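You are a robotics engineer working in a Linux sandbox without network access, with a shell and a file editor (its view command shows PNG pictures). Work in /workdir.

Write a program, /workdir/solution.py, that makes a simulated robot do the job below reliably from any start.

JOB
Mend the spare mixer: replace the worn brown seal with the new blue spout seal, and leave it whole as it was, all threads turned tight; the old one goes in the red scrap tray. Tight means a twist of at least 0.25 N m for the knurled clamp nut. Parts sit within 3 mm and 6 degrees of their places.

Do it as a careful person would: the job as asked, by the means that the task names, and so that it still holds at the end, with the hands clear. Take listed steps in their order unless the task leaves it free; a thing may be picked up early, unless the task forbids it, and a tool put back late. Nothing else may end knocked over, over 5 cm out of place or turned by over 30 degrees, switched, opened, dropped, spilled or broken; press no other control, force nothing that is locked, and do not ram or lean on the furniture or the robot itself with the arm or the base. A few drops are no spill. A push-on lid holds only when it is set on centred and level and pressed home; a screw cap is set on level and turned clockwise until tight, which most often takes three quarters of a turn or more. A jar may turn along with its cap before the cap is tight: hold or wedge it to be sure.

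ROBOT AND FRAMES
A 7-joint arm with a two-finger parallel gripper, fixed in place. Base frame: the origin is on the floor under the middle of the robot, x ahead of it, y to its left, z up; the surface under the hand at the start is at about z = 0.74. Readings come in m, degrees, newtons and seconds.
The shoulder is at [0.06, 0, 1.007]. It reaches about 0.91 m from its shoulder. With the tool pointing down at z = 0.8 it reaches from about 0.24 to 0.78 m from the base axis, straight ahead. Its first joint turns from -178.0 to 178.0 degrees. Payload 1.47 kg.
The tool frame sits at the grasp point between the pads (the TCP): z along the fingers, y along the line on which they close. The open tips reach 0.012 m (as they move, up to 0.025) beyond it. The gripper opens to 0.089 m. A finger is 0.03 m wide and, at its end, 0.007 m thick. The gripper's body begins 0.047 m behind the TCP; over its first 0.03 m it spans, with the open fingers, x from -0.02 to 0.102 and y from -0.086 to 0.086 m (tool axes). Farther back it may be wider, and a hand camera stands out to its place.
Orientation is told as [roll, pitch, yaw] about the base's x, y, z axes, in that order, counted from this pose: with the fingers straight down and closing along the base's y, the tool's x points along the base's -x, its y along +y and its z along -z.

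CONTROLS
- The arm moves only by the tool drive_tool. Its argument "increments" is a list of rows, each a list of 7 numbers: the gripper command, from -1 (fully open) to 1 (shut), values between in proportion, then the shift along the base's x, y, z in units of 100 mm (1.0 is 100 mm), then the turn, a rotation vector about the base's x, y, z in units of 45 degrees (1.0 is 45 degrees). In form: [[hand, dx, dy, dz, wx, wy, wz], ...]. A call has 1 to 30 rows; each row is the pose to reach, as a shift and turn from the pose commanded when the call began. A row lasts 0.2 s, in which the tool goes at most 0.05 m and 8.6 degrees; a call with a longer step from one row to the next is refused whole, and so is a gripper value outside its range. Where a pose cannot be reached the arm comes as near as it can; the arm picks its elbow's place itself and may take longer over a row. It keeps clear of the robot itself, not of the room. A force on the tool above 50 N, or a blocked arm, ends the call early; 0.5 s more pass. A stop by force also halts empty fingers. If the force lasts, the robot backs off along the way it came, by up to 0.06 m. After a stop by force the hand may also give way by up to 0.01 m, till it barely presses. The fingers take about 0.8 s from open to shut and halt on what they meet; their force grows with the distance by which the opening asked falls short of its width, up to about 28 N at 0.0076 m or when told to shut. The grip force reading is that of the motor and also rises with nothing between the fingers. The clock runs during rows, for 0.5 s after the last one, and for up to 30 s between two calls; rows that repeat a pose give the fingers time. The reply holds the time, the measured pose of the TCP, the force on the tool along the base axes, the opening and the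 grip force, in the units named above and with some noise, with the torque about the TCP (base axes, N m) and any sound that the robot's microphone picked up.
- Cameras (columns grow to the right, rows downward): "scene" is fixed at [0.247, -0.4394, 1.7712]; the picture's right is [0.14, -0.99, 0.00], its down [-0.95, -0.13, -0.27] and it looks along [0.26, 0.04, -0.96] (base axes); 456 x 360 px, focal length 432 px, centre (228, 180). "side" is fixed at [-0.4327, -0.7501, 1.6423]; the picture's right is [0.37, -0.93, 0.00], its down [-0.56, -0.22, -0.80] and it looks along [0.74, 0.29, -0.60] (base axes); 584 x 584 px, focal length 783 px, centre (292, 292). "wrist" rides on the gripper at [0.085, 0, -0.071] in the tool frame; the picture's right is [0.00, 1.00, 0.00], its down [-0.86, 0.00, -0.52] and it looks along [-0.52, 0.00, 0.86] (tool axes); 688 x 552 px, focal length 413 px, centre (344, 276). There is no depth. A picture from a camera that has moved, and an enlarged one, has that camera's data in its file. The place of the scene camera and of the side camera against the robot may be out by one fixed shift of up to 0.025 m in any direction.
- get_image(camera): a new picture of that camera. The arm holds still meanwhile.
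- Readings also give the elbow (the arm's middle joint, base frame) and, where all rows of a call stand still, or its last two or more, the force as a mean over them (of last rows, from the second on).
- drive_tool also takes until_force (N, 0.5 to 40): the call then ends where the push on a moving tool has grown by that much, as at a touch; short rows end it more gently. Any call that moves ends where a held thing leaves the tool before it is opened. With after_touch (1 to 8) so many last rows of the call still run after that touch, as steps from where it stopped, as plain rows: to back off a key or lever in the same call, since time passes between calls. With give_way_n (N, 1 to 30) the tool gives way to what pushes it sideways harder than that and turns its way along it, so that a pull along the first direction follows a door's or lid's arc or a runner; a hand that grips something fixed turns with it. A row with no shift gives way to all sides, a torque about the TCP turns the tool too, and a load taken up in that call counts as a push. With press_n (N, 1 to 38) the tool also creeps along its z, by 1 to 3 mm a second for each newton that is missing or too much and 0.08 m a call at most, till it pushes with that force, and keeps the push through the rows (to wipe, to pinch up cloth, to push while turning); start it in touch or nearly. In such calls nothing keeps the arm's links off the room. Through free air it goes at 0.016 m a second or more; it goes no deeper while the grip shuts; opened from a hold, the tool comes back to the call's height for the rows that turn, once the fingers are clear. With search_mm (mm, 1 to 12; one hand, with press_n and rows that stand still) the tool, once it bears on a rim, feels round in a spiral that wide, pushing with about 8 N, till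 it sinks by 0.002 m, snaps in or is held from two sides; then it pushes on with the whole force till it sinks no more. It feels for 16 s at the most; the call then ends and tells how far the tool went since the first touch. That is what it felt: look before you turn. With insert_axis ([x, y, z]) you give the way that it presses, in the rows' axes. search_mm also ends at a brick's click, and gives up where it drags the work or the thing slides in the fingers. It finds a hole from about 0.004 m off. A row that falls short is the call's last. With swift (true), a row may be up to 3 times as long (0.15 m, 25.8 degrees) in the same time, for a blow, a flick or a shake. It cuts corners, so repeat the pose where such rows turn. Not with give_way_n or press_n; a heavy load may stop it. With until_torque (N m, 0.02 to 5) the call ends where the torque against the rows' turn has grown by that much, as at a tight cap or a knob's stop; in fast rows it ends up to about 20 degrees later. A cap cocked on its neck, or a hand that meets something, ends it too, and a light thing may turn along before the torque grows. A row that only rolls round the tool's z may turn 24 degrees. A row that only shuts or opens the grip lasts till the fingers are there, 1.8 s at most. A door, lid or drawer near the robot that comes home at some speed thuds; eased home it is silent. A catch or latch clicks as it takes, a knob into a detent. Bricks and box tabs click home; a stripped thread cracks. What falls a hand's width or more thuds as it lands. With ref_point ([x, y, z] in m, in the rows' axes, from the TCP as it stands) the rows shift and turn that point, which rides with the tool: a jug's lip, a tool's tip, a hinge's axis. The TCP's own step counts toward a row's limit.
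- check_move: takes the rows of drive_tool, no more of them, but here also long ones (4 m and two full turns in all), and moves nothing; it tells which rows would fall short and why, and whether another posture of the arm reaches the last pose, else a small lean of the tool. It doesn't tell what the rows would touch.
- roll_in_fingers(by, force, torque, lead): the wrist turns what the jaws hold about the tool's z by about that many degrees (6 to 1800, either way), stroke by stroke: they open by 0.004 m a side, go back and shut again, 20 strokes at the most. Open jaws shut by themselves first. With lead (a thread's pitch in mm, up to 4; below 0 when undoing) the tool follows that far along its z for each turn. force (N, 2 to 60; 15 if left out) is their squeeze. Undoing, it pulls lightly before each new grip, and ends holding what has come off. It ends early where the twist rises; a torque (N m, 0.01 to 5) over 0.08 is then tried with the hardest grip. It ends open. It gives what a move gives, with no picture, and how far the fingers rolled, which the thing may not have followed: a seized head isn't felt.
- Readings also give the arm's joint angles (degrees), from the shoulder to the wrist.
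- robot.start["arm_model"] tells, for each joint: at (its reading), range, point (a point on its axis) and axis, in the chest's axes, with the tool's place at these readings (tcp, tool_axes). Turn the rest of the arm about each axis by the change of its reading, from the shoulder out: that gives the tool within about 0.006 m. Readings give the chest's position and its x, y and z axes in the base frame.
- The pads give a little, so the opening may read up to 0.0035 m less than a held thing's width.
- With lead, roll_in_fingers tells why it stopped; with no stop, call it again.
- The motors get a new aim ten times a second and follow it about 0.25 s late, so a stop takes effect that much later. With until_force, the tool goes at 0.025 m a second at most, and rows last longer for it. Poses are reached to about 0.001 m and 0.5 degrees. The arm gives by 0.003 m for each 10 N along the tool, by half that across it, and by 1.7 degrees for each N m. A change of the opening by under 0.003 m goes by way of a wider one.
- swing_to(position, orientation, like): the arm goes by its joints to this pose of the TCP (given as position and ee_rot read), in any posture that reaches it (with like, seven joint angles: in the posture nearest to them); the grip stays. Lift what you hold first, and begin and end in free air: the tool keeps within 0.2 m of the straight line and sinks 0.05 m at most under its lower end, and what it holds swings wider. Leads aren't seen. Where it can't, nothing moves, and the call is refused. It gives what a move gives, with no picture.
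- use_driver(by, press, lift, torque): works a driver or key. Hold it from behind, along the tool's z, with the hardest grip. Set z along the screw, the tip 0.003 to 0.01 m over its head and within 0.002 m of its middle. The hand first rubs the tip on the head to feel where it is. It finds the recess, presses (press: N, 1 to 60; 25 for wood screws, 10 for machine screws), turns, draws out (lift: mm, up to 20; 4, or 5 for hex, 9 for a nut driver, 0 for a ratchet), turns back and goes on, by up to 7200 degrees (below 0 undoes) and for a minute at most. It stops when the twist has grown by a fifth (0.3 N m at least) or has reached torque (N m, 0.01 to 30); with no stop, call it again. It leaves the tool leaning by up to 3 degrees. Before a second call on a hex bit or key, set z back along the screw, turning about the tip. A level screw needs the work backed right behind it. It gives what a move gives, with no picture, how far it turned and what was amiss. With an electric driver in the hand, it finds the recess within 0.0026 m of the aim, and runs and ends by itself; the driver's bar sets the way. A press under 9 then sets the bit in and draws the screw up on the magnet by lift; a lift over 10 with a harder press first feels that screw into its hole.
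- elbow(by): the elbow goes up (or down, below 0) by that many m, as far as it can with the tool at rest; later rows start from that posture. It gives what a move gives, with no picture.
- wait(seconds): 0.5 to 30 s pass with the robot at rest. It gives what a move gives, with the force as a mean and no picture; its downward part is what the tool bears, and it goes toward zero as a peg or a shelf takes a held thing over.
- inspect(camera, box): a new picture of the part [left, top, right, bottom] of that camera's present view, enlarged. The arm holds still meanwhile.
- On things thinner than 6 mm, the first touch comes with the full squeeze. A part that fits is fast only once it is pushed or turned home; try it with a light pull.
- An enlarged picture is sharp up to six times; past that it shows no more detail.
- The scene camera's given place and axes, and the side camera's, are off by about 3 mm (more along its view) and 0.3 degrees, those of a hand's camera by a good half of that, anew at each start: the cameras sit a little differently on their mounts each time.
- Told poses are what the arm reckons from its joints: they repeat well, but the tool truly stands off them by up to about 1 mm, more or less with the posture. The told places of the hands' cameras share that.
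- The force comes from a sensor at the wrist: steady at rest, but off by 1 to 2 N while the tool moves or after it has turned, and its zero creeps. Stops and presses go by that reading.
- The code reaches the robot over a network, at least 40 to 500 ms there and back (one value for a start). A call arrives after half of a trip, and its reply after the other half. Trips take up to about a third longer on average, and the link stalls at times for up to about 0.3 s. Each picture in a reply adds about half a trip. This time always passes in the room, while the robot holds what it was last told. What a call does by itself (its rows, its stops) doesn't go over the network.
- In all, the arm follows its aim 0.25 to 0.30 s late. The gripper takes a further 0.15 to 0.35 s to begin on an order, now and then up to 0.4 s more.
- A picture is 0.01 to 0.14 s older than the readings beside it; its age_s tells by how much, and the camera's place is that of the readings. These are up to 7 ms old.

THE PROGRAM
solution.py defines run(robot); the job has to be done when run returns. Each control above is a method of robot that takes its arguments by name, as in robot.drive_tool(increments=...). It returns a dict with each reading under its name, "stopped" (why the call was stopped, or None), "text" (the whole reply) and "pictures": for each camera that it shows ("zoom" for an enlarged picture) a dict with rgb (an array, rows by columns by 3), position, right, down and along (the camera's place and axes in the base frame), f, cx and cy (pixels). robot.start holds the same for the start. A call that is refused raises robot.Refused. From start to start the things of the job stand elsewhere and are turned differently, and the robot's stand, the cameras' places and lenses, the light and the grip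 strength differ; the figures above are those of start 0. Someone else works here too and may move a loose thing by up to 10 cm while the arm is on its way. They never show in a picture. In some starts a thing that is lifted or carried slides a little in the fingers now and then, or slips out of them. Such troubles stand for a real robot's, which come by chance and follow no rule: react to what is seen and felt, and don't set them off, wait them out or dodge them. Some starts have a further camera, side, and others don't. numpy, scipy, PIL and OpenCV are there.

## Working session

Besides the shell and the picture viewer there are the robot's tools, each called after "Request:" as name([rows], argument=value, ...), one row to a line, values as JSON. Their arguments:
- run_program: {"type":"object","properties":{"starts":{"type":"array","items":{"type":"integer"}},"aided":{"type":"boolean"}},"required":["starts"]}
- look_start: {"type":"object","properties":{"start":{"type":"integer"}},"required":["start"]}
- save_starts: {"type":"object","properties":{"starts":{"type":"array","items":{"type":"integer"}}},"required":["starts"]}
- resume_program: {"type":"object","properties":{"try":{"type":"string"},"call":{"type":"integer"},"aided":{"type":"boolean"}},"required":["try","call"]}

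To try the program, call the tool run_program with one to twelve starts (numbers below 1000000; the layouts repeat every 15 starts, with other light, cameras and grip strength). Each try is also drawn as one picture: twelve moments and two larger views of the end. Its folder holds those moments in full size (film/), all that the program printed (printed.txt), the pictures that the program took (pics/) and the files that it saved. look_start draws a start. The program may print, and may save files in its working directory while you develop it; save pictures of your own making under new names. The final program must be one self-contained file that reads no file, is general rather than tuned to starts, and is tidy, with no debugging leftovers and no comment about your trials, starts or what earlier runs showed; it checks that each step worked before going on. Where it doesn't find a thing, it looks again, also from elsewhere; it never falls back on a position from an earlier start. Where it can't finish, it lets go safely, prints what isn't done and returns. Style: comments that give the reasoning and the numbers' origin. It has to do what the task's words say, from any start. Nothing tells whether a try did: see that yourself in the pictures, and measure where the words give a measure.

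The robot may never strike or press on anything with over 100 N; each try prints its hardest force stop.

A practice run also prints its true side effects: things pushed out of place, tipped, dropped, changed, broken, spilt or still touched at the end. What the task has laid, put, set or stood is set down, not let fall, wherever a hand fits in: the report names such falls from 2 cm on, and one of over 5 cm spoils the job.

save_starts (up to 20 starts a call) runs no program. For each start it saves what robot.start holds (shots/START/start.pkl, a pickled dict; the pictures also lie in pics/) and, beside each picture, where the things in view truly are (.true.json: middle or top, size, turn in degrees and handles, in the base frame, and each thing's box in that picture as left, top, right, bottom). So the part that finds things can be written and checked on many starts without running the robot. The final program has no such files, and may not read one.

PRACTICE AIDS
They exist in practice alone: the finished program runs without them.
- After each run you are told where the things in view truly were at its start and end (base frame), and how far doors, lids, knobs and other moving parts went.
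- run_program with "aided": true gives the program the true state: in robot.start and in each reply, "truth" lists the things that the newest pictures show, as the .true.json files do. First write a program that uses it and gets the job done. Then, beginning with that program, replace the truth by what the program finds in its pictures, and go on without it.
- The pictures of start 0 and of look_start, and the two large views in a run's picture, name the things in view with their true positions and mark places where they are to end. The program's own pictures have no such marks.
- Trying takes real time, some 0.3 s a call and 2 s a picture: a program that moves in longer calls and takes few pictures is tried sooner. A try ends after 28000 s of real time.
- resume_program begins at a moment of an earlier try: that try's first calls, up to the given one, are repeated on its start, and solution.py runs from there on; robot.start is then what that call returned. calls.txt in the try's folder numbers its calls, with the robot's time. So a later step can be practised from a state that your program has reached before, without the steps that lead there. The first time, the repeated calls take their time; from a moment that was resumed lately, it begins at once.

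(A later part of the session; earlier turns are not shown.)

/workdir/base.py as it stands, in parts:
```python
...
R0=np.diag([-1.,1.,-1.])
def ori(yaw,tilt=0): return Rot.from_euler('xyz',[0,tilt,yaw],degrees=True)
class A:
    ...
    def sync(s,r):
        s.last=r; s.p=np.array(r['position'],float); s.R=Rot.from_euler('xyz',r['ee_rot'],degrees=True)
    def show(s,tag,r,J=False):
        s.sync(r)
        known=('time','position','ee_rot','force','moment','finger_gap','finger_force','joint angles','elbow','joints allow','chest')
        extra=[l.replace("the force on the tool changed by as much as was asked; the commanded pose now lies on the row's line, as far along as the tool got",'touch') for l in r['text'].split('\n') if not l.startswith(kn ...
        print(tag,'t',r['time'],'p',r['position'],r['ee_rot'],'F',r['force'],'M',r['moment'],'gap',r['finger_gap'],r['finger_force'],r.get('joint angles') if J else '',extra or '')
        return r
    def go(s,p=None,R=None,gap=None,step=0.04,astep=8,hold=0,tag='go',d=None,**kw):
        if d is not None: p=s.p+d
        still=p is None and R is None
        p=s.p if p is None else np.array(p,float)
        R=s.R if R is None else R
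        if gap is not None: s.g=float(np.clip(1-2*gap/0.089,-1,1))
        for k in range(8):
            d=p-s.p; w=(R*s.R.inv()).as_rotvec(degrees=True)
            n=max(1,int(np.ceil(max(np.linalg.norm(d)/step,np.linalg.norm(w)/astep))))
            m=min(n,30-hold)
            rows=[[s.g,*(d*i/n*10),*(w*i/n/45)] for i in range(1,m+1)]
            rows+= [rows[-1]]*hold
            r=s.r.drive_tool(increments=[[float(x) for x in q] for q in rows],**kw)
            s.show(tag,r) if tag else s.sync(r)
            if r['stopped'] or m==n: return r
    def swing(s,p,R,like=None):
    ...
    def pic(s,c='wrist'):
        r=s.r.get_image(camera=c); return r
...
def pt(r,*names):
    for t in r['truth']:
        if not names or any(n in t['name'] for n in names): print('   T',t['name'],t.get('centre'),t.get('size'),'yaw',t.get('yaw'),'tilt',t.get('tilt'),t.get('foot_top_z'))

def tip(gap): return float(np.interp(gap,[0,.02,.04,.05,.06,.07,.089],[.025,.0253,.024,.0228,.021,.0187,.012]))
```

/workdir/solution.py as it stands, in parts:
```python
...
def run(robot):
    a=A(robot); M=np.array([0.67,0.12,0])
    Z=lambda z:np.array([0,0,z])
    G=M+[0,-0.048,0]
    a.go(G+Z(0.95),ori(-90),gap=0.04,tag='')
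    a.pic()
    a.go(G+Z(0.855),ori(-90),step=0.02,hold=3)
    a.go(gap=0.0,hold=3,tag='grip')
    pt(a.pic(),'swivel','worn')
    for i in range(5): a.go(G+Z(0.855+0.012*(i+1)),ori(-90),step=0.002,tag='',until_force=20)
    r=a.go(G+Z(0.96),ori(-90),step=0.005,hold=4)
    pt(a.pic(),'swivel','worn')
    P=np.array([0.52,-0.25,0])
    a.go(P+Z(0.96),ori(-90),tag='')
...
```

View /workdir/pics/a.png

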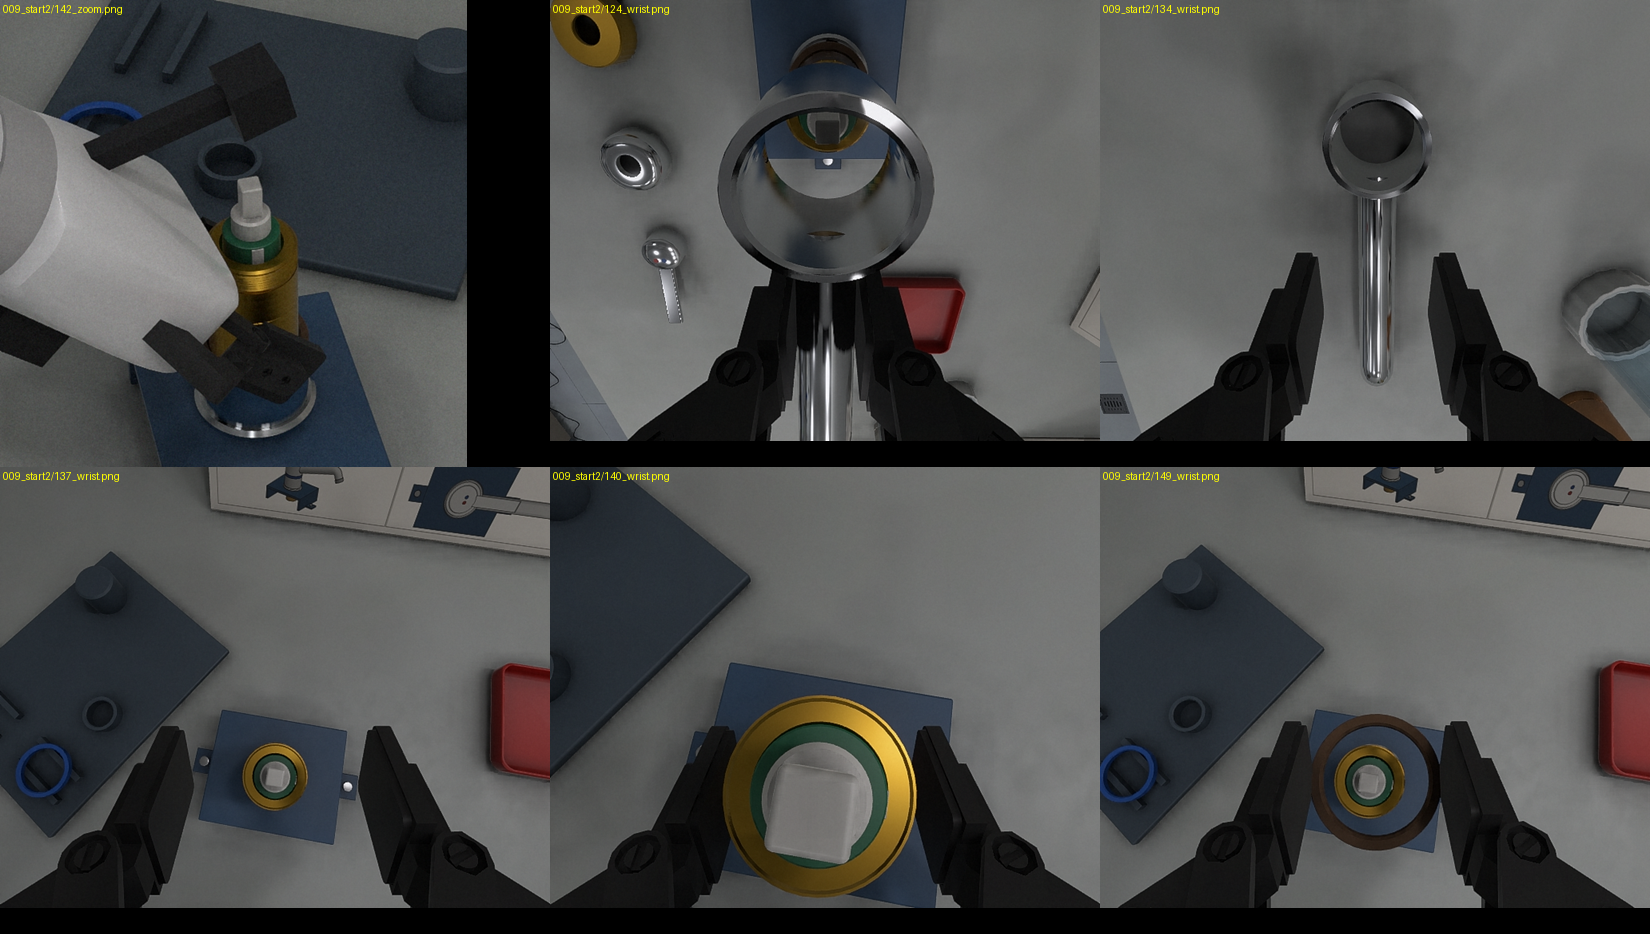

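```bash
cd /workdir; python3 - <<'E'
s=open('base.py').read()
s=s.replace("""            r=s.r.drive_tool(increments=[[float(x) for x in q] for q in rows],**kw)
            s.show(tag,r) if tag else s.sync(r)
""","""            p0,Rc=s.p,s.R
            r=s.r.drive_tool(increments=[[float(x) for x in q] for q in rows],**kw)
            s.show(tag,r) if tag else s.sync(r)
            s.m=s.p; s.mR=s.R
            f=m/n
            if r['stopped'] and d@d>0: f=(s.m-p0)@d/(d@d)
            s.p=p0+d*f; s.R=Rot.from_rotvec(w*f,degrees=True)*Rc
            s.err=np.round((s.m-s.p)*1000,1); s.aerr=np.round((s.mR*s.R.inv()).as_rotvec(degrees=True),1)
""")
s+='''
Z=lambda z:np.array([0,0,z])
def tcp(C,R): return C-R.apply(R0@np.array([-0.015,0,tip(0.05)]))
'''
open('base.py','w').write(s)
E
cat base.py > solution.py; cat >> solution.py <<'E'
def run(robot):
    a=A(robot); M=np.array([0.67,0.12,0]); a.g=1-2*0.044/0.089
    R=ori(190,45); P=tcp(M+Z(0.95),R)
    out=[]
    for d,h in [([0,0,0],0),([0,0,0],0),([0,0,0],5),([0,0,0],10),([.5,0,0],0),([1,0,0],0),([1.5,0,0],0),([2,0,0],0),([1.5,0,0],0),([1,0,0],0),([.5,0,0],0),([0,0,0],0),([0,.5,0],0),([0,1,0],0),([0,1.5,0],0),([0,2,0],0),([0,1.5,0],0),([0,1,0],0),([0,.5,0],0),([0,0,0],0),([0,0,5],0),([0,0,10],0),([0,0,5],0),([0,0,0],0),([0,0,-5],0),([0,50,0],0),([0,0,0],0),([0,0,0],5),([0,-50,0],0),([0,0,0],0),([0,0,0],5)]:
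        a.go(P+np.array(d)/1000,R,hold=h,tag=''); print(d,h,a.err,a.aerr)
    T=np.array([0.765,-0.145,0]); R=ori(168,45)
    a.go(tcp(T+Z(0.93),R),R,tag='')
    a.go(tcp(T+Z(0.76),R),R,tag='')
    a.go(d=Z(-0.03),step=0.002,until_force=3,tag='set'); print(a.err)
    a.go(gap=0.06,hold=2,tag='open')
    a.go(tcp(T+Z(0.85),R),R,tag='')
    pt(a.pic(),'worn')
    a.go(tcp(T+Z(0.95),R),R,tag='')
    S=np.array([0.636,0.338,0]); R=ori(210,45)
    a.go(tcp(S+Z(0.95),R),R,tag='')
    a.go(tcp(S+Z(0.80),R),R,gap=0.065,tag=''); a.pic()
    a.go(tcp(S+Z(0.765),R),R,tag='')
    a.go(d=Z(-0.03),step=0.002,until_force=3,tag='set'); print(a.err); a.pic()
    a.go(tcp(S+Z(0.7565),R),R)
    a.go(gap=0.044,hold=3,tag='grip')
    a.go(tcp(S+Z(0.93),R),R,tag='')
    R=ori(190,45)
    a.go(tcp(M+Z(0.93),R),R); print(a.err)
    pt(a.pic(),'blue')
E
```

```text
(no output)
```

Request:
resume_program(try="009_start2", call=123, aided=true)

```text
start 2: the program ran to its end; ended at 440 s after 49 calls; force stops 0; side effects: mixer seal is still touched; picture: runs/010_start2/film.png
truly, at the start (base frame, m): blue spout seal middle [0.636, 0.338, 0.759], turned -121.0 degrees; swivel spout middle [0.67, 0.05, 0.847], turned 0.0 degrees; slide ring middle [0.67, 0.12, 0.86], turned 0.0 degrees; knurled clamp nut middle [0.67, 0.12, 0.874], turned 0.0 degrees; dome cover middle [0.67, 0.12, 0.88], turned 0.0 degrees; mixer handle middle [0.67, 0.087, 0.911], turned 0.0 degrees; worn brown seal middle [0.67, 0.12, 0.813], turned 0.0 degrees; mixer scrap top [0.765, -0.145, 0.744], turned -90.0 degrees
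truly, at the end (base frame, m): blue spout seal middle [0.671, 0.118, 0.934], turned -141.0 degrees; swivel spout middle [0.519, -0.269, 0.764], turned 0.0 degrees; slide ring middle [0.499, 0.25, 0.742], turned 1.0 degrees; mixer cartridge middle [0.67, 0.12, 0.876], turned 1.0 degrees; knurled clamp nut middle [0.5, 0.15, 0.751], turned 171.0 degrees; dome cover middle [0.499, 0.049, 0.752], turned -1.0 degrees; mixer handle middle [0.5, -0.082, 0.757], turned 0.0 degrees; worn brown seal middle [0.765, -0.145, 0.747], turned -23.0 degrees; mixer scrap top [0.765, -0.145, 0.744], turned -90.0 degrees; mixer parts board middle [0.731, 0.337, 0.762], turned -121.0 degrees; red scrap tray middle [0.765, -0.145, 0.751], turned -90.0 degrees; mixer leaflet middle [1.063, 0.042, 0.873], turned -90.0 degrees
0.6  0.3 -1. ] [ 0.1  0.1 -0.1]
[0, 0, 0] 0 [-0.4  0.6 -0.9] [ 0.1  0.  -0.1]
[0, 0, 0] 5 [-0.4  0.6 -0.9] [ 0.1  0.  -0. ]
[0, 0, 0] 10 [-0.4  0.6 -0.9] [ 0.1  0.  -0.1]
[0.5, 0, 0] 0 [ 0.1  0.3 -1. ] [ 0.1  0.  -0.1]
[1, 0, 0] 0 [-0.4  0.3 -0.9] [ 0.1  0.  -0.1]
[1.5, 0, 0] 0 [ 0.2  0.4 -0.9] [ 0.1  0.  -0.1]
[2, 0, 0] 0 [-0.4  0.4 -0.9] [ 0.1  0.  -0.1]
[1.5, 0, 0] 0 [ 0.1  0.4 -0.9] [ 0.1  0.  -0.1]
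[1, 0, 0] 0 [ 0.   0.2 -1.1] [ 0.1  0.1 -0.1]
[0.5, 0, 0] 0 [ 0.1  0.3 -0.9] [ 0.1  0.  -0.1]
[0, 0, 0] 0 [ 0.6  0.3 -0.9] [ 0.1  0.  -0.1]
[0, 0.5, 0] 0 [-0.5  0.1 -0.8] [ 0.1  0.  -0.1]
[0, 1, 0] 0 [ 0.   0.2 -1.1] [ 0.   0.  -0.1]
[0, 1.5, 0] 0 [-0.1  0.1 -1.1] [ 0.1  0.  -0.1]
[0, 2, 0] 0 [-0.1  0.1 -0.7] [ 0.1  0.  -0. ]
[0, 1.5, 0] 0 [-0.1 -0.3 -0.6] [ 0.1  0.  -0.1]
[0, 1, 0] 0 [-0.2  0.3 -0.6] [ 0.1  0.  -0.1]
[0, 0.5, 0] 0 [-0.4  0.1 -0.7] [ 0.1  0.  -0. ]
[0, 0, 0] 0 [-0.3  0.5 -0.6] [ 0.1  0.  -0.1]
[0, 0, 5] 0 [-0.4  0.4 -0.5] [ 0.   0.  -0.1]
[0, 0, 10] 0 [-0.7  0.5 -0.4] [ 0.1  0.  -0.1]
[0, 0, 5] 0 [-0.4  0.6 -0.6] [ 0.1  0.  -0. ]
[0, 0, 0] 0 [-0.4  0.7 -0.9] [ 0.1  0.  -0.1]
[0, 0, -5] 0 [-0.4  0.5 -0.4] [ 0.1  0.1 -0. ]
[0, 50, 0] 0 [-0.2 -1.1 -0.7] [ 0.1  0.  -0. ]
[0, 0, 0] 0 [-0.4  0.7 -0.1] [0.1 0.  0.1]
[0, 0, 0] 5 [ 0.4 -0.5 -0. ] [ 0.1  0.  -0.1]
[0, -50, 0] 0 [ 0.   0.3 -0.5] [ 0.  -0.  -0.2]
[0, 0, 0] 0 [ 0.9 -1.1  0.7] [ 0.1 -0.1 -0.3]
[0, 0, 0] 5 [-0.4  0.2 -0.2] [ 0.1  0.  -0.1]
set t 414.7 p [0.7599, -0.1438, 0.7719] [-0.1, 45.0, 167.8] F [0.0, -0.2, 0.6] M [0.0, 0.01, 0.01] gap 0.0487 18.5  ['stopped in row 11: touch']
[0.3 0.1 0. ]
open t 416.7 p [0.7599, -0.1438, 0.7719] [-0.1, 45.0, 167.8] F [-0.1, -0.2, 0.2] M [0.02, 0.0, 0.02] gap 0.06 0.0  ['mean force: [-0.06, -0.12, 0.23]']
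   T worn brown seal [0.765, -0.145, 0.747] [0.05, 0.05, 0.006] yaw -23.0 tilt 0 [0.744, 0.75]
set t 431.7 p [0.6309, 0.3357, 0.7736] [-0.1, 45.1, -150.2] F [-0.2, 0.1, 0.5] M [-0.02, 0.01, -0.01] gap 0.0648 0.2  ['stopped in row 12: touch']
[-0.3  0.5  0. ]
go t 433.2 p [0.6308, 0.3349, 0.7826] [-0.1, 45.0, -150.3] F [0.2, -0.1, 0.0] M [0.01, 0.01, 0.02] gap 0.0648 0.1  
grip t 435.7 p [0.6312, 0.3352, 0.783] [-0.1, 45.1, -150.3] F [0.1, 0.2, 0.1] M [-0.02, 0.03, -0.01] gap 0.0492 16.3  ['mean force: [0.18, 0.05, 0.18]']
go t 439.8 p [0.6646, 0.1194, 0.9564] [-0.4, 45.1, -170.3] F [0.2, 0.5, 0.2] M [-0.05, 0.04, -0.05] gap 0.0492 16.1  
[ 0.   0.4 -0.3]
   T blue spout seal [0.671, 0.119, 0.934] [0.05, 0.05, 0.006] yaw -141.0 tilt 6 [0.929, 0.94]
```

```bash
cd /workdir; cat >> base.py <<'E'
def fine(a,P,R,**kw):
    a.go(P,R,tag='',hold=2,**kw)
    for i in range(5):
        e=P-a.m
        if np.linalg.norm(e)<0.0004: break
        a.go(a.p+0.8*e,R,tag='')
def fetch(a,P,R,open_,gap=0.0):
    a.go([*a.p[:2],0.97],tag=''); a.go([*P[:2],0.97],R,gap=open_,tag=''); a.go(P+Z(0.06),R,tag=''); a.pic()
    fine(a,P,R); a.go(gap=gap,hold=2,tag='grip'); a.go([*P[:2],0.96],R,tag='')
E
cat base.py > solution.py; cat >> solution.py <<'E'
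def run(robot):
    a=A(robot); M=np.array([0.67,0.12,0]); a.g=1-2*0.044/0.089
    R=ori(190,45)
    fine(a,tcp(M+Z(0.88),R),R); pt(a.pic(),'blue')
    a.go(d=Z(-0.075),step=0.003,until_force=3,tag='seal')
    a.go(gap=0.062,hold=2,tag='open')
    a.go(tcp(M+Z(0.93),R),R,step=0.02,tag='');pt(a.pic(),'blue')
    fetch(a,np.array([0.5195,-0.25,0.777]),ori(-90,10),0.04)
    G=M+[0,-0.048,0]
    a.go(G+Z(0.96),ori(-90),tag=''); fine(a,G+Z(0.92),ori(-90)); pt(a.pic(),'swivel')
    a.go(d=Z(-0.075),step=0.003,until_force=4,tag='spout'); pt(a.pic(),'swivel','blue')
    a.go(gap=0.04,hold=2,tag='open')
    a.go(G+Z(0.96),ori(-90),tag=''); pt(a.pic(),'swivel','blue')
    R=ori(-90)
    fetch(a,np.array([0.4997,0.250,0.7641]),R,0.06,0.044)
    a.go(M+Z(0.96),R,tag=''); fine(a,M+Z(0.905),R); pt(a.pic(),'ring')
    a.go(d=Z(-0.04),step=0.003,until_force=3,tag='ring')
    a.go(gap=0.06,hold=2,tag='open')
    a.go(M+Z(0.96),R,tag=''); pt(a.pic(),'swivel','ring')
    fetch(a,np.array([0.5005,0.150,0.767]),R,0.06)
    a.go(M+Z(0.96),R,tag=''); fine(a,M+Z(0.925),R); pt(a.pic(),'nut')
    a.go(d=Z(-0.04),step=0.003,until_force=4,tag='nut'); pt(a.pic(),'nut')
    a.show('roll',robot.roll_in_fingers(by=1800,force=30,lead=1.5,torque=0.4),True)
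    pt(a.pic(),'nut','swivel','ring')
E
```

```text
(no output)
```

Request:
resume_program(try="010_start2", call=172, aided=true)

```text
start 2: the program ran to its end; ended at 547 s after 81 calls; force stops 2, the hardest at 54 N; side effects: none; picture: runs/011_start2/film.png
truly, at the start (base frame, m): blue spout seal middle [0.636, 0.338, 0.759], turned -121.0 degrees; swivel spout middle [0.67, 0.05, 0.847], turned 0.0 degrees; slide ring middle [0.67, 0.12, 0.86], turned 0.0 degrees; knurled clamp nut middle [0.67, 0.12, 0.874], turned 0.0 degrees; dome cover middle [0.67, 0.12, 0.88], turned 0.0 degrees; mixer handle middle [0.67, 0.087, 0.911], turned 0.0 degrees; worn brown seal middle [0.67, 0.12, 0.813], turned 0.0 degrees; mixer scrap top [0.765, -0.145, 0.744], turned -90.0 degrees
truly, at the end (base frame, m): blue spout seal middle [0.67, 0.121, 0.813], turned -142.0 degrees; swivel spout middle [0.667, 0.05, 0.847], turned -2.0 degrees; slide ring middle [0.67, 0.121, 0.86], turned 1.0 degrees; mixer cartridge middle [0.67, 0.12, 0.876], turned 1.0 degrees; knurled clamp nut middle [0.464, 0.099, 0.751], turned 173.0 degrees; dome cover middle [0.499, 0.049, 0.752], turned -1.0 degrees; mixer handle middle [0.5, -0.082, 0.757], turned 0.0 degrees; worn brown seal middle [0.765, -0.145, 0.747], turned -23.0 degrees; mixer scrap top [0.765, -0.145, 0.744], turned -90.0 degrees; mixer parts board middle [0.731, 0.337, 0.762], turned -121.0 degrees; red scrap tray middle [0.765, -0.145, 0.751], turned -90.0 degrees; mixer leaflet middle [1.063, 0.042, 0.873], turned -90.0 degrees
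w 10: touch']
   T blue spout seal [0.67, 0.121, 0.813] [0.05, 0.05, 0.006] yaw -141.0 tilt 0 [0.81, 0.816]
   T swivel spout [0.669, 0.049, 0.884] [0.049, 0.189, 0.064] yaw 0.0 tilt 4 [0.845, 0.922]
open t 486.4 p [0.6692, 0.0719, 0.8962] [0.2, -0.1, -89.9] F [-0.2, 0.1, -0.3] M [-0.01, -0.02, -0.01] gap 0.0403 0.0  ['mean force: [0.17, -0.18, -1.02]']
   T blue spout seal [0.67, 0.121, 0.813] [0.05, 0.05, 0.006] yaw -141.0 tilt 0 [0.81, 0.816]
   T swivel spout [0.669, 0.049, 0.881] [0.049, 0.189, 0.064] yaw 0.0 tilt 6 [0.839, 0.922]
grip t 499.6 p [0.4999, 0.2499, 0.7644] [0.2, 0.0, -89.9] F [0.0, -0.1, -0.2] M [0.01, 0.01, 0.0] gap 0.0487 18.5  ['mean force: [-0.06, 0.02, -0.26]']
   T slide ring [0.669, 0.121, 0.884] [0.049, 0.049, 0.005] yaw 0.0 tilt 2 [0.88, 0.887]
ring t 514.2 p [0.6705, 0.1203, 0.8813] [0.1, -0.2, -90.0] F [0.0, 0.4, 0.5] M [-0.05, 0.01, 0.01] gap 0.0487 16.0  ['stopped in row 11: touch']
open t 516.0 p [0.6705, 0.1203, 0.8814] [0.1, -0.2, -90.0] F [0.1, 0.3, 0.3] M [-0.04, 0.01, 0.0] gap 0.06 0.0  ['mean force: [0.11, 0.26, 0.3]']
   T swivel spout [0.667, 0.05, 0.847] [0.049, 0.189, 0.064] yaw -2.0 tilt 2 [0.812, 0.881]
   T slide ring [0.67, 0.121, 0.86] [0.049, 0.049, 0.005] yaw 1.0 tilt 2 [0.857, 0.863]
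grip t 531.5 p [0.5007, 0.1508, 0.7666] [0.1, -0.2, -90.0] F [0.3, 0.2, 0.4] M [-0.04, 0.04, 0.0] gap 0.0 22.5  ['mean force: [0.21, 0.21, 0.38]']
   T knurled clamp nut [0.464, 0.099, 0.751] [0.048, 0.048, 0.023] yaw 173.0 tilt 0 [0.74, 0.763]
nut t 543.3 p [0.6712, 0.1207, 0.9334] [1.7, 0.0, -90.0] F [-1.1, -0.5, 2.5] M [0.02, -0.03, 0.02] gap 0.0 23.0  ['stops so far: 2, the hardest at 54 N', 'stopped in row 3: the force on the tool passed its limit at 54 N (the readings are from after the stop); the commanded pose is now the measured one']
   T knurled clamp nut [0.464, 0.099, 0.751] [0.048, 0.048, 0.023] yaw 173.0 tilt 0 [0.74, 0.763]
roll t 546.0 p [0.6711, 0.1207, 0.9334] [1.7, 0.0, -90.0] F [-0.3, -0.2, 0.1] M [0.03, -0.03, 0.0] gap 0.0 22.7 [-13.9, 34.8, 34.9, 80.9, -20.9, 69.1, -66.9] ['mean force: [-0.49, -0.19, 1.03]', 'stops so far: 2, the hardest at 54 N', 'fingers rolled: 0.0', 'strokes: 0', 'stopped: the jaws are shut, and hold nothing']
   T swivel spout [0.667, 0.05, 0.847] [0.049, 0.189, 0.064] yaw -2.0 tilt 2 [0.812, 0.881]
   T slide ring [0.67, 0.121, 0.86] [0.049, 0.049, 0.005] yaw 1.0 tilt 2 [0.857, 0.863]
   T knurled clamp nut [0.464, 0.099, 0.751] [0.048, 0.048, 0.023] yaw 173.0 tilt 0 [0.74, 0.763]
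```

```bash
cd /workdir; d=$(ls -d runs/* | tail -1); tail -3 $d/calls.txt; head -12 $d/printed.txt
```

```text
251 543.5 s get_image
252 546.0 s roll_in_fingers
253 546.3 s get_image
   T blue spout seal [0.671, 0.12, 0.885] [0.05, 0.05, 0.006] yaw -140.0 tilt 6 [0.879, 0.891]
seal t 449.1 p [0.6652, 0.1192, 0.9] [0.3, 44.8, -169.8] F [-0.2, -0.3, 0.0] M [0.03, -0.02, 0.02] gap 0.0492 16.5  ['stopped in row 4: touch']
open t 450.9 p [0.6654, 0.1193, 0.9003] [0.3, 44.8, -169.8] F [0.0, -0.1, -0.2] M [0.02, -0.02, 0.01] gap 0.0624 0.0  ['mean force: [-0.13, 0.03, -0.22]']
   T blue spout seal [0.671, 0.12, 0.87] [0.05, 0.05, 0.006] yaw -139.0 tilt 20 [0.858, 0.883]
grip t 469.7 p [0.5196, -0.2501, 0.7772] [-0.1, 9.9, -90.1] F [0.1, 0.2, -0.2] M [-0.09, -0.01, 0.01] gap 0.0209 27.5  ['mean force: [0.0, 0.21, -0.15]']
   T swivel spout [0.669, 0.049, 0.908] [0.049, 0.189, 0.064] yaw 0.0 tilt 3 [0.872, 0.944]
spout t 484.1 p [0.6699, 0.0714, 0.8956] [0.2, -0.1, -89.9] F [0.9, -0.6, -2.6] M [0.05, -0.06, -0.05] gap 0.0209 27.7  ['stopped in row 10: touch']
   T blue spout seal [0.67, 0.121, 0.813] [0.05, 0.05, 0.006] yaw -141.0 tilt 0 [0.81, 0.816]
   T swivel spout [0.669, 0.049, 0.884] [0.049, 0.189, 0.064] yaw 0.0 tilt 4 [0.845, 0.922]
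open t 486.4 p [0.6692, 0.0719, 0.8962] [0.2, -0.1, -89.9] F [-0.2, 0.1, -0.3] M [-0.01, -0.02, -0.01] gap 0.0403 0.0  ['mean force: [0.17, -0.18, -1.02]']
   T blue spout seal [0.67, 0.121, 0.813] [0.05, 0.05, 0.006] yaw -141.0 tilt 0 [0.81, 0.816]
   T swivel spout [0.669, 0.049, 0.881] [0.049, 0.189, 0.064] yaw 0.0 tilt 6 [0.839, 0.922]
```

```bash
cd /workdir; mkdir -p src; cat runs/002_start2/pics/003_zoom.json; cat > src/10_arm.py <<'E'
import cv2
import numpy as np
from scipy import ndimage
from scipy.spatial.transform import Rotation

UP = np.array([0.0, 0.0, 1.0])
OPEN = 0.089                                   # widest opening
CAMERA_IN_TOOL = np.array([0.085, 0.0, -0.071])
FINGER_HALF = 0.015                            # half a finger's width


class Trouble(Exception):
    """A step did not work; the text says how."""


def wrap(degrees):
    return (degrees + 180.0) % 360.0 - 180.0


def bearing(v):
    return float(np.degrees(np.arctan2(v[1], v[0])))


def toward(degrees):
    return np.array([np.cos(np.radians(degrees)), np.sin(np.radians(degrees)), 0.0])


def outward(p):
    """Bearing of a point from the shoulder."""
    return bearing([p[0] - 0.06, p[1]])


def at_height(p, z):
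    return np.array([p[0], p[1], z])


def tip(gap):
    """How far the fingertips reach beyond the TCP at this opening (the linkage swings them forward)."""
    return float(np.interp(gap, [0.0, 0.02, 0.04, 0.05, 0.06, 0.07, OPEN],
                           [0.025, 0.0253, 0.024, 0.0228, 0.021, 0.0187, 0.012]))


def pose(p, heading, lean=0.0, roll=0.0):
    """[x, y, z, roll, pitch, yaw]: the camera lies toward `heading`, and the fingers lean that way."""
    return np.array([p[0], p[1], p[2], roll, lean, heading + 180.0])


def turn_of(q):
    return Rotation.from_euler("xyz", q[3:], degrees=True)


def axes_of(q):
    """The tool's axes as columns."""
    return turn_of(q).as_matrix() * [-1.0, 1.0, -1.0]


def shifted(q, d):
    return np.concatenate([q[:3] + d, q[3:]])


def raised_to(q, z):
    return shifted(q, UP * (z - q[2]))


class Arm:
    """Drives the tool and keeps track of the commanded pose, from which every row counts."""

    def __init__(self, robot):
        self.robot = robot
        self.hand = -1.0
        self.note(robot.start)
        self.aim = self.at.copy()

    def note(self, reply):
        self.reply = reply
        self.at = np.array([*reply["position"], *reply["ee_rot"]], float)
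        self.force = np.array(reply.get("mean force", reply["force"]), float)
        self.moment = np.array(reply["moment"], float)
        self.gap = reply["finger_gap"]
        return reply

    @staticmethod
    def unwound(q):
        """The last joint is mid-range with the camera outward; yaws counted from there never cross its stop."""
        middle = outward(q) + 180.0
        return np.array([*q[:5], middle + wrap(q[5] - middle)])

    def drive(self, poses, **stops):
        """One call through these poses; True if it was stopped."""
        start, back = self.aim, turn_of(self.aim).inv()
        rows = [[self.hand, *((q[:3] - start[:3]) / 0.1), *((turn_of(q) * back).as_rotvec(degrees=True) / 45.0)]
                for q in poses]
        reply = self.note(self.robot.drive_tool(increments=np.array(rows).tolist(), **stops))
        self.aim = poses[-1].copy()
        if not reply["stopped"]:
            return False
        way = self.aim[:3] - start[:3]
        if "row's line" in reply["text"] and way @ way > 0:
            self.aim[:3] = start[:3] + way * ((self.at[:3] - start[:3]) @ way) / (way @ way)
        else:
            self.aim = self.at.copy()
        return True

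    def follow(self, goals, step=0.035, rest=0, **stops):
        """Straight legs through the goals, `step` metres and 8 degrees a row at most; True if stopped."""
        poses, last = [], self.unwound(self.aim)
        for goal in map(self.unwound, goals):
            way = goal - last
            n = int(max(np.linalg.norm(way[:3]) / step, np.linalg.norm(way[3:]) / 7.5)) + 1
            poses += [last + way * (i + 1) / n for i in range(n)]
            last = goal
        poses += [last] * rest
        return any(self.drive(poses[i:i + 30], **stops) for i in range(0, len(poses), 30))

    def move(self, *goals, step=0.035, rest=0):
        """A move through free air, which has to arrive."""
        if self.follow(goals, step, rest):
            raise Trouble(f"a move was stopped ({self.reply['stopped']})")
        if np.linalg.norm(self.at[:3] - goals[-1][:3]) > 0.008:
            self.aim = self.at.copy()
            raise Trouble("a pose was out of reach")

    def settle(self, goal, within=0.0003):
        """The joints stick up to 1 mm from their aim: nudge the aim till the reading is right."""
        self.move(goal, step=0.015, rest=2)
        for _ in range(6):
            error = goal[:3] - self.at[:3]
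            if np.abs(error * [1, 1, 0.6]).max() < within:
                break
            self.drive([shifted(self.aim, 0.8 * error)])

    def feel(self, way, force, step=0.003):
        """Creep along `way` till the push has grown by `force`; True at a touch."""
        return self.follow([shifted(self.aim, way)], step, until_force=force)

    def set_gap(self, gap):
        """The opening for the rows to come."""
        self.hand = float(np.clip(1.0 - 2.0 * gap / OPEN, -1.0, 1.0))

    def grip(self, gap):
        self.set_gap(gap)
        self.drive([self.aim] * 3)

    def weigh(self):
        """Mean force on the tool at rest."""
        self.drive([self.aim] * 4)
        return self.force

    def swing(self, goal):
        """Go by the joints into the plain posture: elbow up, in the vertical plane through the goal."""
        side = outward(goal)
        like = [side, 20.0, 0.0, 90.0, 0.0, 70.0 - goal[4], wrap(side + 180.0 - goal[5])]
        self.note(self.robot.swing_to(position=goal[:3].tolist(), orientation=wrap(goal[3:]).tolist(),
                                      like=[float(x) for x in like]))
        self.aim = goal.copy()
E
cat > src/dev.py <<'E'
import pickle, time as _time, os
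class Spy:
    """dev only: logs calls, saves pictures with truth"""
    def __init__(s,robot):
        s._r=robot; s.start=robot.start; s.Refused=robot.Refused; s.n=0; s.tag=''; s.last=robot.start; s.log=open('log.txt','w'); s.T={}
        s.upd(robot.start)
    def upd(s,r):
        for t in r.get('truth',[]) or []: s.T[t['name']]=t
    def say(s,*a):
        s.log.write('    '+' '.join(str(x) for x in a)+'\n'); s.log.flush()
    def __getattr__(s,name):
        f=getattr(s._r,name)
        def call(**kw):
            import sys
            fr=sys._getframe(1); st=[]
            while fr and len(st)<7: st.append(fr.f_code.co_name); fr=fr.f_back
            st=[x for x in st if x not in('drive','follow','<genexpr>','run','<module>','_run_code','_run_module_as_main','<lambda>')][:3]
            try: r=f(**kw)
            except s.Refused as e:
                s.say('REFUSED',name,e); raise
            s.n+=1; s.upd(r)
            if 'position' in r: s.last=r
            if name in('get_image','inspect'):
                for k,p in r['pictures'].items():
                    p=dict(p); p['rgb']=cv2.imencode('.png',p['rgb'])[1]
                    pickle.dump(dict(tag=s.tag,cam=kw['camera'],pic=p,at=[*s.last['position'],*s.last['ee_rot']],gap=s.last['finger_gap'],truth=r.get('truth'),T=dict(s.T)),open(f'p{s.n:03d}_{s.tag}.pkl','wb'))
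                s.log.write(f'{s.n} {name} {s.tag}\n')
            elif 'position' in r:
                known=('time','position','ee_rot','force','moment','finger_gap','finger_force','joint angles','elbow','joints allow','chest','mean force')
                extra=[l.replace("the force on the tool changed by as much as was asked; the commanded pose now lies on the row's line, as far along as the tool got",'touch') for l in r['text'].split('\n') if not l.startswith(known)]
                s.log.write(f"{s.n} {'<'.join(st)} t{r['time']} {r['position']} {r['ee_rot']} F{r.get('mean force',r['force'])} M{r['moment']} g{r['finger_gap']}/{r['finger_force']} J3={r['joint angles'][2]} {extra or ''}\n".replace(', ',','))
            else: s.log.write(f"{s.n} {name} {r['text']!r}\n")
            s.log.flush()
            return r
        return call
E
cat > src/collect.py <<'E'
def run(robot):
    robot=Spy(robot); a=Arm(robot)
    def pic(tag):
        robot.tag=tag; return robot.get_image(camera='wrist')
    def inhand(name,tag):
        pic(tag); t=robot.T[name]
        o=axes_of(a.at).T@(np.array(t['centre'])-a.at[:3])
        robot.say('INHAND',tag,np.round(o*1000,1),'tilt',t['tilt'],'gap',a.gap)
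    d=robot.T['dome cover']; M=at_height(d['centre'],0); H=d['yaw']+90; az=outward(M)
    U=-toward(H); V=toward(H-90)
    a.swing(pose(at_height(M-0.08*toward(az),1.12),az,35)); a.weigh(); pic('over')
    a.move(pose(M+UP*0.98,az,30),rest=2); pic('top')
    for h in (H-180,H-90,H):
        a.move(pose(M+UP*0.96,h),rest=2); pic('mixer')
    a.move(pose(M-0.2*V+UP*0.9,H),rest=2); pic('fingers')
    a.move(pose(M-0.2*V+UP*0.97,H))
    def take(name,tag,z,w,u,v,off=0,lean=0):
        G=M+off*U; a.set_gap(w+0.018)
        a.move(raised_to(a.aim,0.96),pose(G+UP*0.96,H),pose(G+UP*(z+0.03),H),rest=2); pic('on_'+tag)
        a.settle(pose(G+UP*z,H))
        if tag=='nut':
            f0=a.weigh(); a.grip(0); a.weigh()
            a.note(robot.roll_in_fingers(by=-1530,force=30,lead=-1.5)); a.aim=a.at.copy(); a.set_gap(0.068)
            a.move(pose(G+UP*(z+0.006),H)); a.settle(pose(G+UP*(z+0.006),H))
        a.grip(0); a.weigh()
        a.follow([shifted(a.aim,UP*0.06)],step=0.004)
        a.move(raised_to(a.aim,0.96),rest=2); inhand(name,'held_'+tag)
        P=M+u*U+v*V
        a.move(pose(P+UP*0.96,H),pose(P+UP*0.79,H,lean),rest=2); inhand(name,'low_'+tag)
        a.feel(-UP*0.04,3); a.grip(w+0.018)
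        a.set_gap(OPEN if w>0.03 else 0.07); a.move(shifted(a.aim,UP*0.05),rest=3); pic('lay_'+tag)
    try:
      for args in [('mixer handle','handle',0.921,0.04,0.12,-0.26),('dome cover','dome',0.893,0.055,0.0,-0.26),('knurled clamp nut','nut',0.889,0.048,-0.12,-0.26),('slide ring','ring',0.8808,0.049,-0.03,-0.15),('swivel spout','spout',0.855,0.021,0.17,-0.16,0.048,9)]:
        try: take(*args)
        except Trouble as e:
            robot.say('TROUBLE',args[1],e); a.weigh(); pic('lost'); robot.tag='lostscene'; robot.get_image(camera='scene'); robot.say(robot.T[args[0]])
      P=M-0.2*V+0.05*U; a.set_gap(OPEN)
      a.move(raised_to(a.aim,1.0),pose(P+UP*1.05,outward(P),20),rest=2); pic('park')
      def corner(C,h): 
          q=pose(C,h,45); return shifted(q,-axes_of(q)@[-0.015,0,tip(0.05)])
      a.move(corner(M+UP*0.95,az),corner(M+UP*0.89,az),rest=2); pic('post')
      a.set_gap(0.064); a.move(corner(M+UP*0.83,az),step=0.01); a.settle(corner(M+UP*0.8095,az)); a.grip(0.044); a.weigh()
      a.follow([shifted(a.aim,UP*0.075)],step=0.004,rest=2); inhand('worn brown seal','held_old')
      T=at_height(robot.T['mixer scrap']['top'],0)
      a.move(corner(M+UP*0.93,az),corner(T+UP*0.93,outward(T)),corner(T+UP*0.86,outward(T)),rest=2); inhand('worn brown seal','tray_old')
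      a.move(corner(T+UP*0.77,outward(T))); a.feel(-UP*0.04,3); a.grip(0.06); a.move(corner(T+UP*0.86,outward(T)),rest=2); pic('lay_old')
      a.move(corner(T+UP*0.95,outward(T)),corner(M+UP*1.05,az),rest=2); pic('over2')
      S=at_height(robot.T['blue spout seal']['centre'],0); h=outward(S); a.set_gap(OPEN)
      a.move(corner(S+UP*0.95-0.05*toward(h),h),corner(S+UP*0.80,h),rest=2); pic('lay_new')
      S=np.array(robot.T['blue spout seal']['centre']); a.grip(0.064)
      a.settle(corner(S-UP*(0.006 if S[2]>0.757 else 0.002),h)); a.grip(0)
      a.move(corner(S+UP*0.03,h),rest=2); inhand('blue spout seal','low_new')
      a.move(corner(at_height(S,0.93)-0.05*toward(h),h),corner(M+UP*0.93,az),corner(M+UP*0.915,az),rest=2); inhand('blue spout seal','held_new')
    except Trouble as e: robot.say('TROUBLE',e)
E
cat src/10_arm.py src/dev.py src/collect.py > solution.py
```

```text
{"position": [0.5158, 0.1001, 1.1183], "right": [0.0022, 1.0, -0.0026], "down": [0.6279, 0.0007, 0.7783], "along": [0.7783, -0.0034, -0.6279], "f": 1141.1, "cx": 680.7, "cy": 347.8, "age_s": 0.026}
```

Request:
run_program(starts=[0,1,5,6], aided=true)

```text
start 0: the program ran to its end; ended at 228 s after 101 calls; force stops 0; side effects: mixer spout is still touched; picture: runs/012_start0/film.png
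truly, at the start (base frame, m): blue spout seal middle [0.691, -0.237, 0.759], turned -161.0 degrees; swivel spout middle [0.474, -0.474, 0.847], turned -45.0 degrees; slide ring middle [0.523, -0.425, 0.86], turned -45.0 degrees; knurled clamp nut middle [0.523, -0.424, 0.874], turned -45.0 degrees; dome cover middle [0.523, -0.424, 0.88], turned -45.0 degrees; mixer handle middle [0.5, -0.448, 0.911], turned -45.0 degrees; worn brown seal middle [0.523, -0.424, 0.813], turned -45.0 degrees; mixer scrap top [0.403, -0.679, 0.744], turned -135.0 degrees
truly, at the end (base frame, m): blue spout seal middle [0.691, -0.237, 0.759], turned -161.0 degrees; swivel spout middle [0.475, -0.475, 0.846], turned -44.0 degrees; slide ring middle [0.523, -0.425, 0.86], turned -45.0 degrees; mixer cartridge middle [0.523, -0.424, 0.876], turned -45.0 degrees; knurled clamp nut middle [0.523, -0.424, 0.877], turned 17.0 degrees; dome cover middle [0.34, -0.24, 0.752], turned -45.0 degrees; mixer handle middle [0.231, -0.349, 0.757], turned -45.0 degrees; worn brown seal middle [0.524, -0.424, 0.813], turned -44.0 degrees; mixer scrap top [0.403, -0.679, 0.744], turned -135.0 degrees; mixer parts board middle [0.763, -0.299, 0.762], turned -161.0 degrees; red scrap tray middle [0.403, -0.679, 0.751], turned -135.0 degrees; mixer leaflet middle [0.792, -0.677, 0.873], turned -129.0 degrees; filter housing middle [0.219, -0.735, 0.805], turned -135.0 degrees; filter housing middle [0.283, -0.799, 0.805], turned -135.0 degrees

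start 1: the program ran to its end; ended at 235 s after 108 calls; force stops 0; side effects: mixer spout is still touched; picture: runs/012_start1/film.png
truly, at the start (base frame, m): blue spout seal middle [0.154, 0.779, 0.759], turned -16.0 degrees; swivel spout middle [0.297, 0.58, 0.847], turned 45.0 degrees; slide ring middle [0.248, 0.629, 0.86], turned 45.0 degrees; dome cover middle [0.247, 0.629, 0.88], turned 45.0 degrees; mixer handle middle [0.271, 0.606, 0.911], turned 45.0 degrees; worn brown seal middle [0.248, 0.629, 0.813], turned 45.0 degrees; mixer scrap top [0.502, 0.509, 0.744], turned -45.0 degrees; filter housing middle [0.559, 0.325, 0.805], turned -45.0 degrees
truly, at the end (base frame, m): blue spout seal middle [0.154, 0.779, 0.759], turned -16.0 degrees; swivel spout middle [0.294, 0.577, 0.847], turned 42.0 degrees; slide ring middle [0.248, 0.629, 0.86], turned 38.0 degrees; mixer cartridge middle [0.247, 0.629, 0.876], turned 46.0 degrees; knurled clamp nut middle [0.247, 0.629, 0.877], turned 129.0 degrees; dome cover middle [0.063, 0.445, 0.752], turned 45.0 degrees; mixer handle middle [0.172, 0.338, 0.757], turned 45.0 degrees; worn brown seal middle [0.247, 0.629, 0.813], turned 45.0 degrees; mixer scrap top [0.502, 0.509, 0.744], turned -45.0 degrees; mixer parts board middle [0.13, 0.871, 0.762], turned -16.0 degrees; red scrap tray middle [0.502, 0.509, 0.751], turned -45.0 degrees; mixer leaflet middle [0.569, 0.833, 0.873], turned -44.0 degrees; filter housing middle [0.559, 0.325, 0.805], turned -45.0 degrees; filter housing middle [0.622, 0.389, 0.805], turned -45.0 degrees

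start 5: the program ran to its end; ended at 261 s after 110 calls; force stops 0; side effects: mixer spout is still touched; picture: runs/012_start5/film.png
truly, at the start (base frame, m): blue spout seal middle [0.641, -0.25, 0.759], turned -163.0 degrees; swivel spout middle [0.509, -0.509, 0.847], turned -45.0 degrees; slide ring middle [0.558, -0.46, 0.86], turned -45.0 degrees; knurled clamp nut middle [0.559, -0.46, 0.874], turned -45.0 degrees; dome cover middle [0.559, -0.46, 0.88], turned -45.0 degrees; mixer handle middle [0.535, -0.483, 0.911], turned -45.0 degrees; worn brown seal middle [0.558, -0.46, 0.813], turned -45.0 degrees; mixer scrap top [0.455, -0.605, 0.744], turned 169.0 degrees
truly, at the end (base frame, m): blue spout seal middle [0.641, -0.25, 0.759], turned -163.0 degrees; swivel spout middle [0.508, -0.509, 0.846], turned -46.0 degrees; slide ring middle [0.558, -0.46, 0.86], turned -46.0 degrees; mixer cartridge middle [0.559, -0.46, 0.876], turned -44.0 degrees; knurled clamp nut middle [0.559, -0.46, 0.877], turned 5.0 degrees; dome cover middle [0.376, -0.276, 0.752], turned -45.0 degrees; mixer handle middle [0.267, -0.384, 0.757], turned -45.0 degrees; worn brown seal middle [0.559, -0.459, 0.813], turned -44.0 degrees; mixer scrap top [0.455, -0.605, 0.744], turned 169.0 degrees; red scrap tray middle [0.455, -0.605, 0.751], turned 169.0 degrees; mixer parts board middle [0.71, -0.314, 0.762], turned -163.0 degrees; mixer leaflet middle [0.898, -0.636, 0.873], turned -134.0 degrees; filter housing middle [0.254, -0.771, 0.805], turned -135.0 degrees; filter housing middle [0.318, -0.834, 0.805], turned -135.0 degrees

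start 6: the program ran to its end; ended at 234 s after 102 calls; force stops 0; side effects: mixer spout is still touched; picture: runs/012_start6/film.png
truly, at the start (base frame, m): blue spout seal middle [0.604, 0.617, 0.759], turned -88.0 degrees; swivel spout middle [0.57, 0.35, 0.847], turned 0.0 degrees; slide ring middle [0.57, 0.42, 0.86], turned 0.0 degrees; knurled clamp nut middle [0.57, 0.42, 0.874], turned 0.0 degrees; dome cover middle [0.57, 0.42, 0.88], turned 0.0 degrees; mixer handle middle [0.57, 0.387, 0.911], turned 0.0 degrees; worn brown seal middle [0.57, 0.42, 0.813], turned 0.0 degrees; mixer scrap top [0.609, 0.275, 0.744], turned -140.0 degrees
truly, at the end (base frame, m): blue spout seal middle [0.604, 0.617, 0.759], turned -88.0 degrees; swivel spout middle [0.569, 0.35, 0.846], turned -1.0 degrees; slide ring middle [0.569, 0.42, 0.86], turned -1.0 degrees; mixer cartridge middle [0.57, 0.42, 0.876], turned 1.0 degrees; knurled clamp nut middle [0.57, 0.42, 0.877], turned 84.0 degrees; dome cover middle [0.311, 0.42, 0.752], turned 0.0 degrees; mixer handle middle [0.31, 0.268, 0.757], turned 0.0 degrees; worn brown seal middle [0.57, 0.421, 0.813], turned 0.0 degrees; mixer scrap top [0.609, 0.275, 0.744], turned -140.0 degrees; red scrap tray middle [0.609, 0.275, 0.751], turned -140.0 degrees; mixer parts board middle [0.684, 0.668, 0.762], turned -88.0 degrees; mixer leaflet middle [0.949, 0.382, 0.873], turned -84.0 degrees; filter housing middle [0.575, -0.015, 0.805], turned -90.0 degrees; filter housing middle [0.665, -0.015, 0.805], turned -90.0 degrees
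```

```bash
cd /workdir; for d in $(ls -d runs/* | tail -4); do echo $d; grep -E "INHAND|TROUBLE|REFUSED|name|thud" $d/log.txt | sed 's/    INHAND //' | tr -s ' ' | tr '\n' ';' | cut -c1-1500; echo; done; du -sh runs; df -h . | tail -1
```

```text
runs/012_start0
held_handle [-33.6 0.9 9.7] tilt 0 gap 0.04;low_handle [-33.7 0.5 10.3] tilt 0 gap 0.04;held_dome [-0.3 0.8 13.7] tilt 0 gap 0.0549;low_dome [-0.4 0.1 13.3] tilt 0 gap 0.0549;held_nut [ 0.8 -3.5 83.9] tilt 0 gap 0.0;low_nut [-119.8 259.6 -86.2] tilt 0 gap 0.0;held_ring [ -0.9 -4.1 100.8] tilt 2 gap 0.0;low_ring [-30.4 150.6 -68.8] tilt 2 gap 0.0;held_spout [-22.7 -4.9 113.2] tilt 2 gap 0.0;low_spout [106.9 161.8 -41. ] tilt 2 gap 0.0; TROUBLE a pose was out of reach;

runs/012_start1
held_handle [-33.5 1. 10. ] tilt 0 gap 0.04;low_handle [-33.5 1. 11.8] tilt 3 gap 0.04;held_dome [-0.1 -0.1 12.7] tilt 0 gap 0.0547;low_dome [ 0. -0.5 12.2] tilt 0 gap 0.0547;held_nut [-4.9 -3.8 82.4] tilt 0 gap 0.0;low_nut [-118.6 260.9 -88. ] tilt 0 gap 0.0; TROUBLE ring a move was stopped (stopped in row 1: the held thing left the tool; the commanded pose is now the measured one); {'name': 'slide ring', 'centre': [0.247, 0.63, 0.86], 'size': [0.049, 0.049, 0.005], 'yaw': 40.0, 'tilt': 2, 'foot_top_z': [0.857, 0.864]};held_spout [-25.7 -5.1 114.4] tilt 2 gap 0.0;low_spout [108. 156.2 -39.8] tilt 2 gap 0.0; TROUBLE a pose was out of reach;

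runs/012_start5
held_handle [-33.4 -0. 9.8] tilt 0 gap 0.04;low_handle [-33.4 0.2 9.7] tilt 0 gap 0.04;held_dome [ 0.5 -0. 13.1] tilt 0 gap 0.0548;low_dome [ 0.1 0.8 12.6] tilt 0 gap 0.0548; TROUBLE nut a move was stopped (stopped in row 4: the held thing left the tool; the commanded pose is now the measured one); {'name': 'knurled clamp nut', 'centre': [0.559, -0.46, 0.877], 'size': [0.048, 0.048, 0.023], 'yaw': 20.0, 'tilt': 0, 'foot_top_z': [0.866, 0.889]};held_ring [-1.5 -4.2 99.7] tilt 2 gap 0.0;low_ring [-30.5 150.4 -70.5] tilt 2 gap 0.0;held_spout [-21.1 -16.1 113.8] tilt 2 gap 0.0;low_spout [107.5 158.6 -39.2] tilt 2 gap 0.0; TROUBLE a pose was out of reach;

runs/012_start6
held_handle [-32.5 0.4 10.6] tilt 0 gap 0.0399;low_handle [-31.9 0.3 10.6] tilt 0 gap 0.0399;held_dome [-0. 0. 13.3] tilt 0 gap 0.0549;low_dome [-0.1 0.8 12.8] tilt 0 gap 0.0549; TROUBLE nut a move was stopped (stopped in row 4: the held thing left the tool; the commanded pose is now the measured one); {'name': 'knurled clamp nut', 'centre': [0.57, 0.42, 0.877], 'size': [0.048, 0.048, 0.023], 'yaw': 86.0, 'tilt': 0, 'foot_top_z': [0.866, 0.889]}; TROUBLE ring a pose was out of reach; {'name': 'slide ring', 'centre': [0.57, 0.419, 0.86], 'size': [0.049, 0.049, 0.005], 'yaw': 0.0, 'tilt': 2, 'foot_top_z': [0.857, 0.864]};held_spout [-23.5 -5.1 113.3] tilt 2 gap 0.0;low_spout [107.5 158.6 -40.5] tilt 2 gap 0.0; TROUBLE a pose was out of reach;

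187M	runs
/dev/vda        252G  1.6G   80G   2% /
```

```bash
cd /workdir; grep -A1 -B1 rolled runs/012_start0/log.txt | cut -c1-400; grep -h rolled runs/012_start[156]/log.txt | cut -c90-400;  grep -h -B2 "out of reach" runs/012_start[0]/log.txt | cut -c1-200
```

```text
48 weigh<take t79.6 [0.5231,-0.424,0.8894] [0.0,0.1,-134.9] F[0.19,-0.25,0.44] M[-0.26,-0.22,0.0] g0.0481/28.1 J3=14.1 
49 take t144.6 [0.5227,-0.4239,0.8942] [0.2,-0.2,-55.0] F[-0.23,0.05,-0.04] M[-0.04,-0.04,-0.01] g0.0715/0.0 J3=18.1 ['fingers rolled: -800.0','strokes: 5']
50 move<take t147.4 [0.5232,-0.4238,0.8947] [0.1,-0.1,-135.0] F[-0.2,0.2,0.3] M[-0.02,-0.04,0.0] g0.0676/0.2 J3=3.8 
0] g0.072/0.1 J3=42.9 ['fingers rolled: -830.0','strokes: 6']
 g0.0716/0.1 J3=19.3 ['fingers rolled: -800.0','strokes: 5']
1] g0.0717/0.1 J3=36.3 ['fingers rolled: -840.0','strokes: 6']
100 get_image post
101 move t228.0 [0.5173,-0.4251,0.8697] [1.2,46.0,138.0] F[-4.2,-1.0,14.9] M[-0.38,0.37,-0.12] g0.066/4.5 J3=-13.4 
    TROUBLE a pose was out of reach
```

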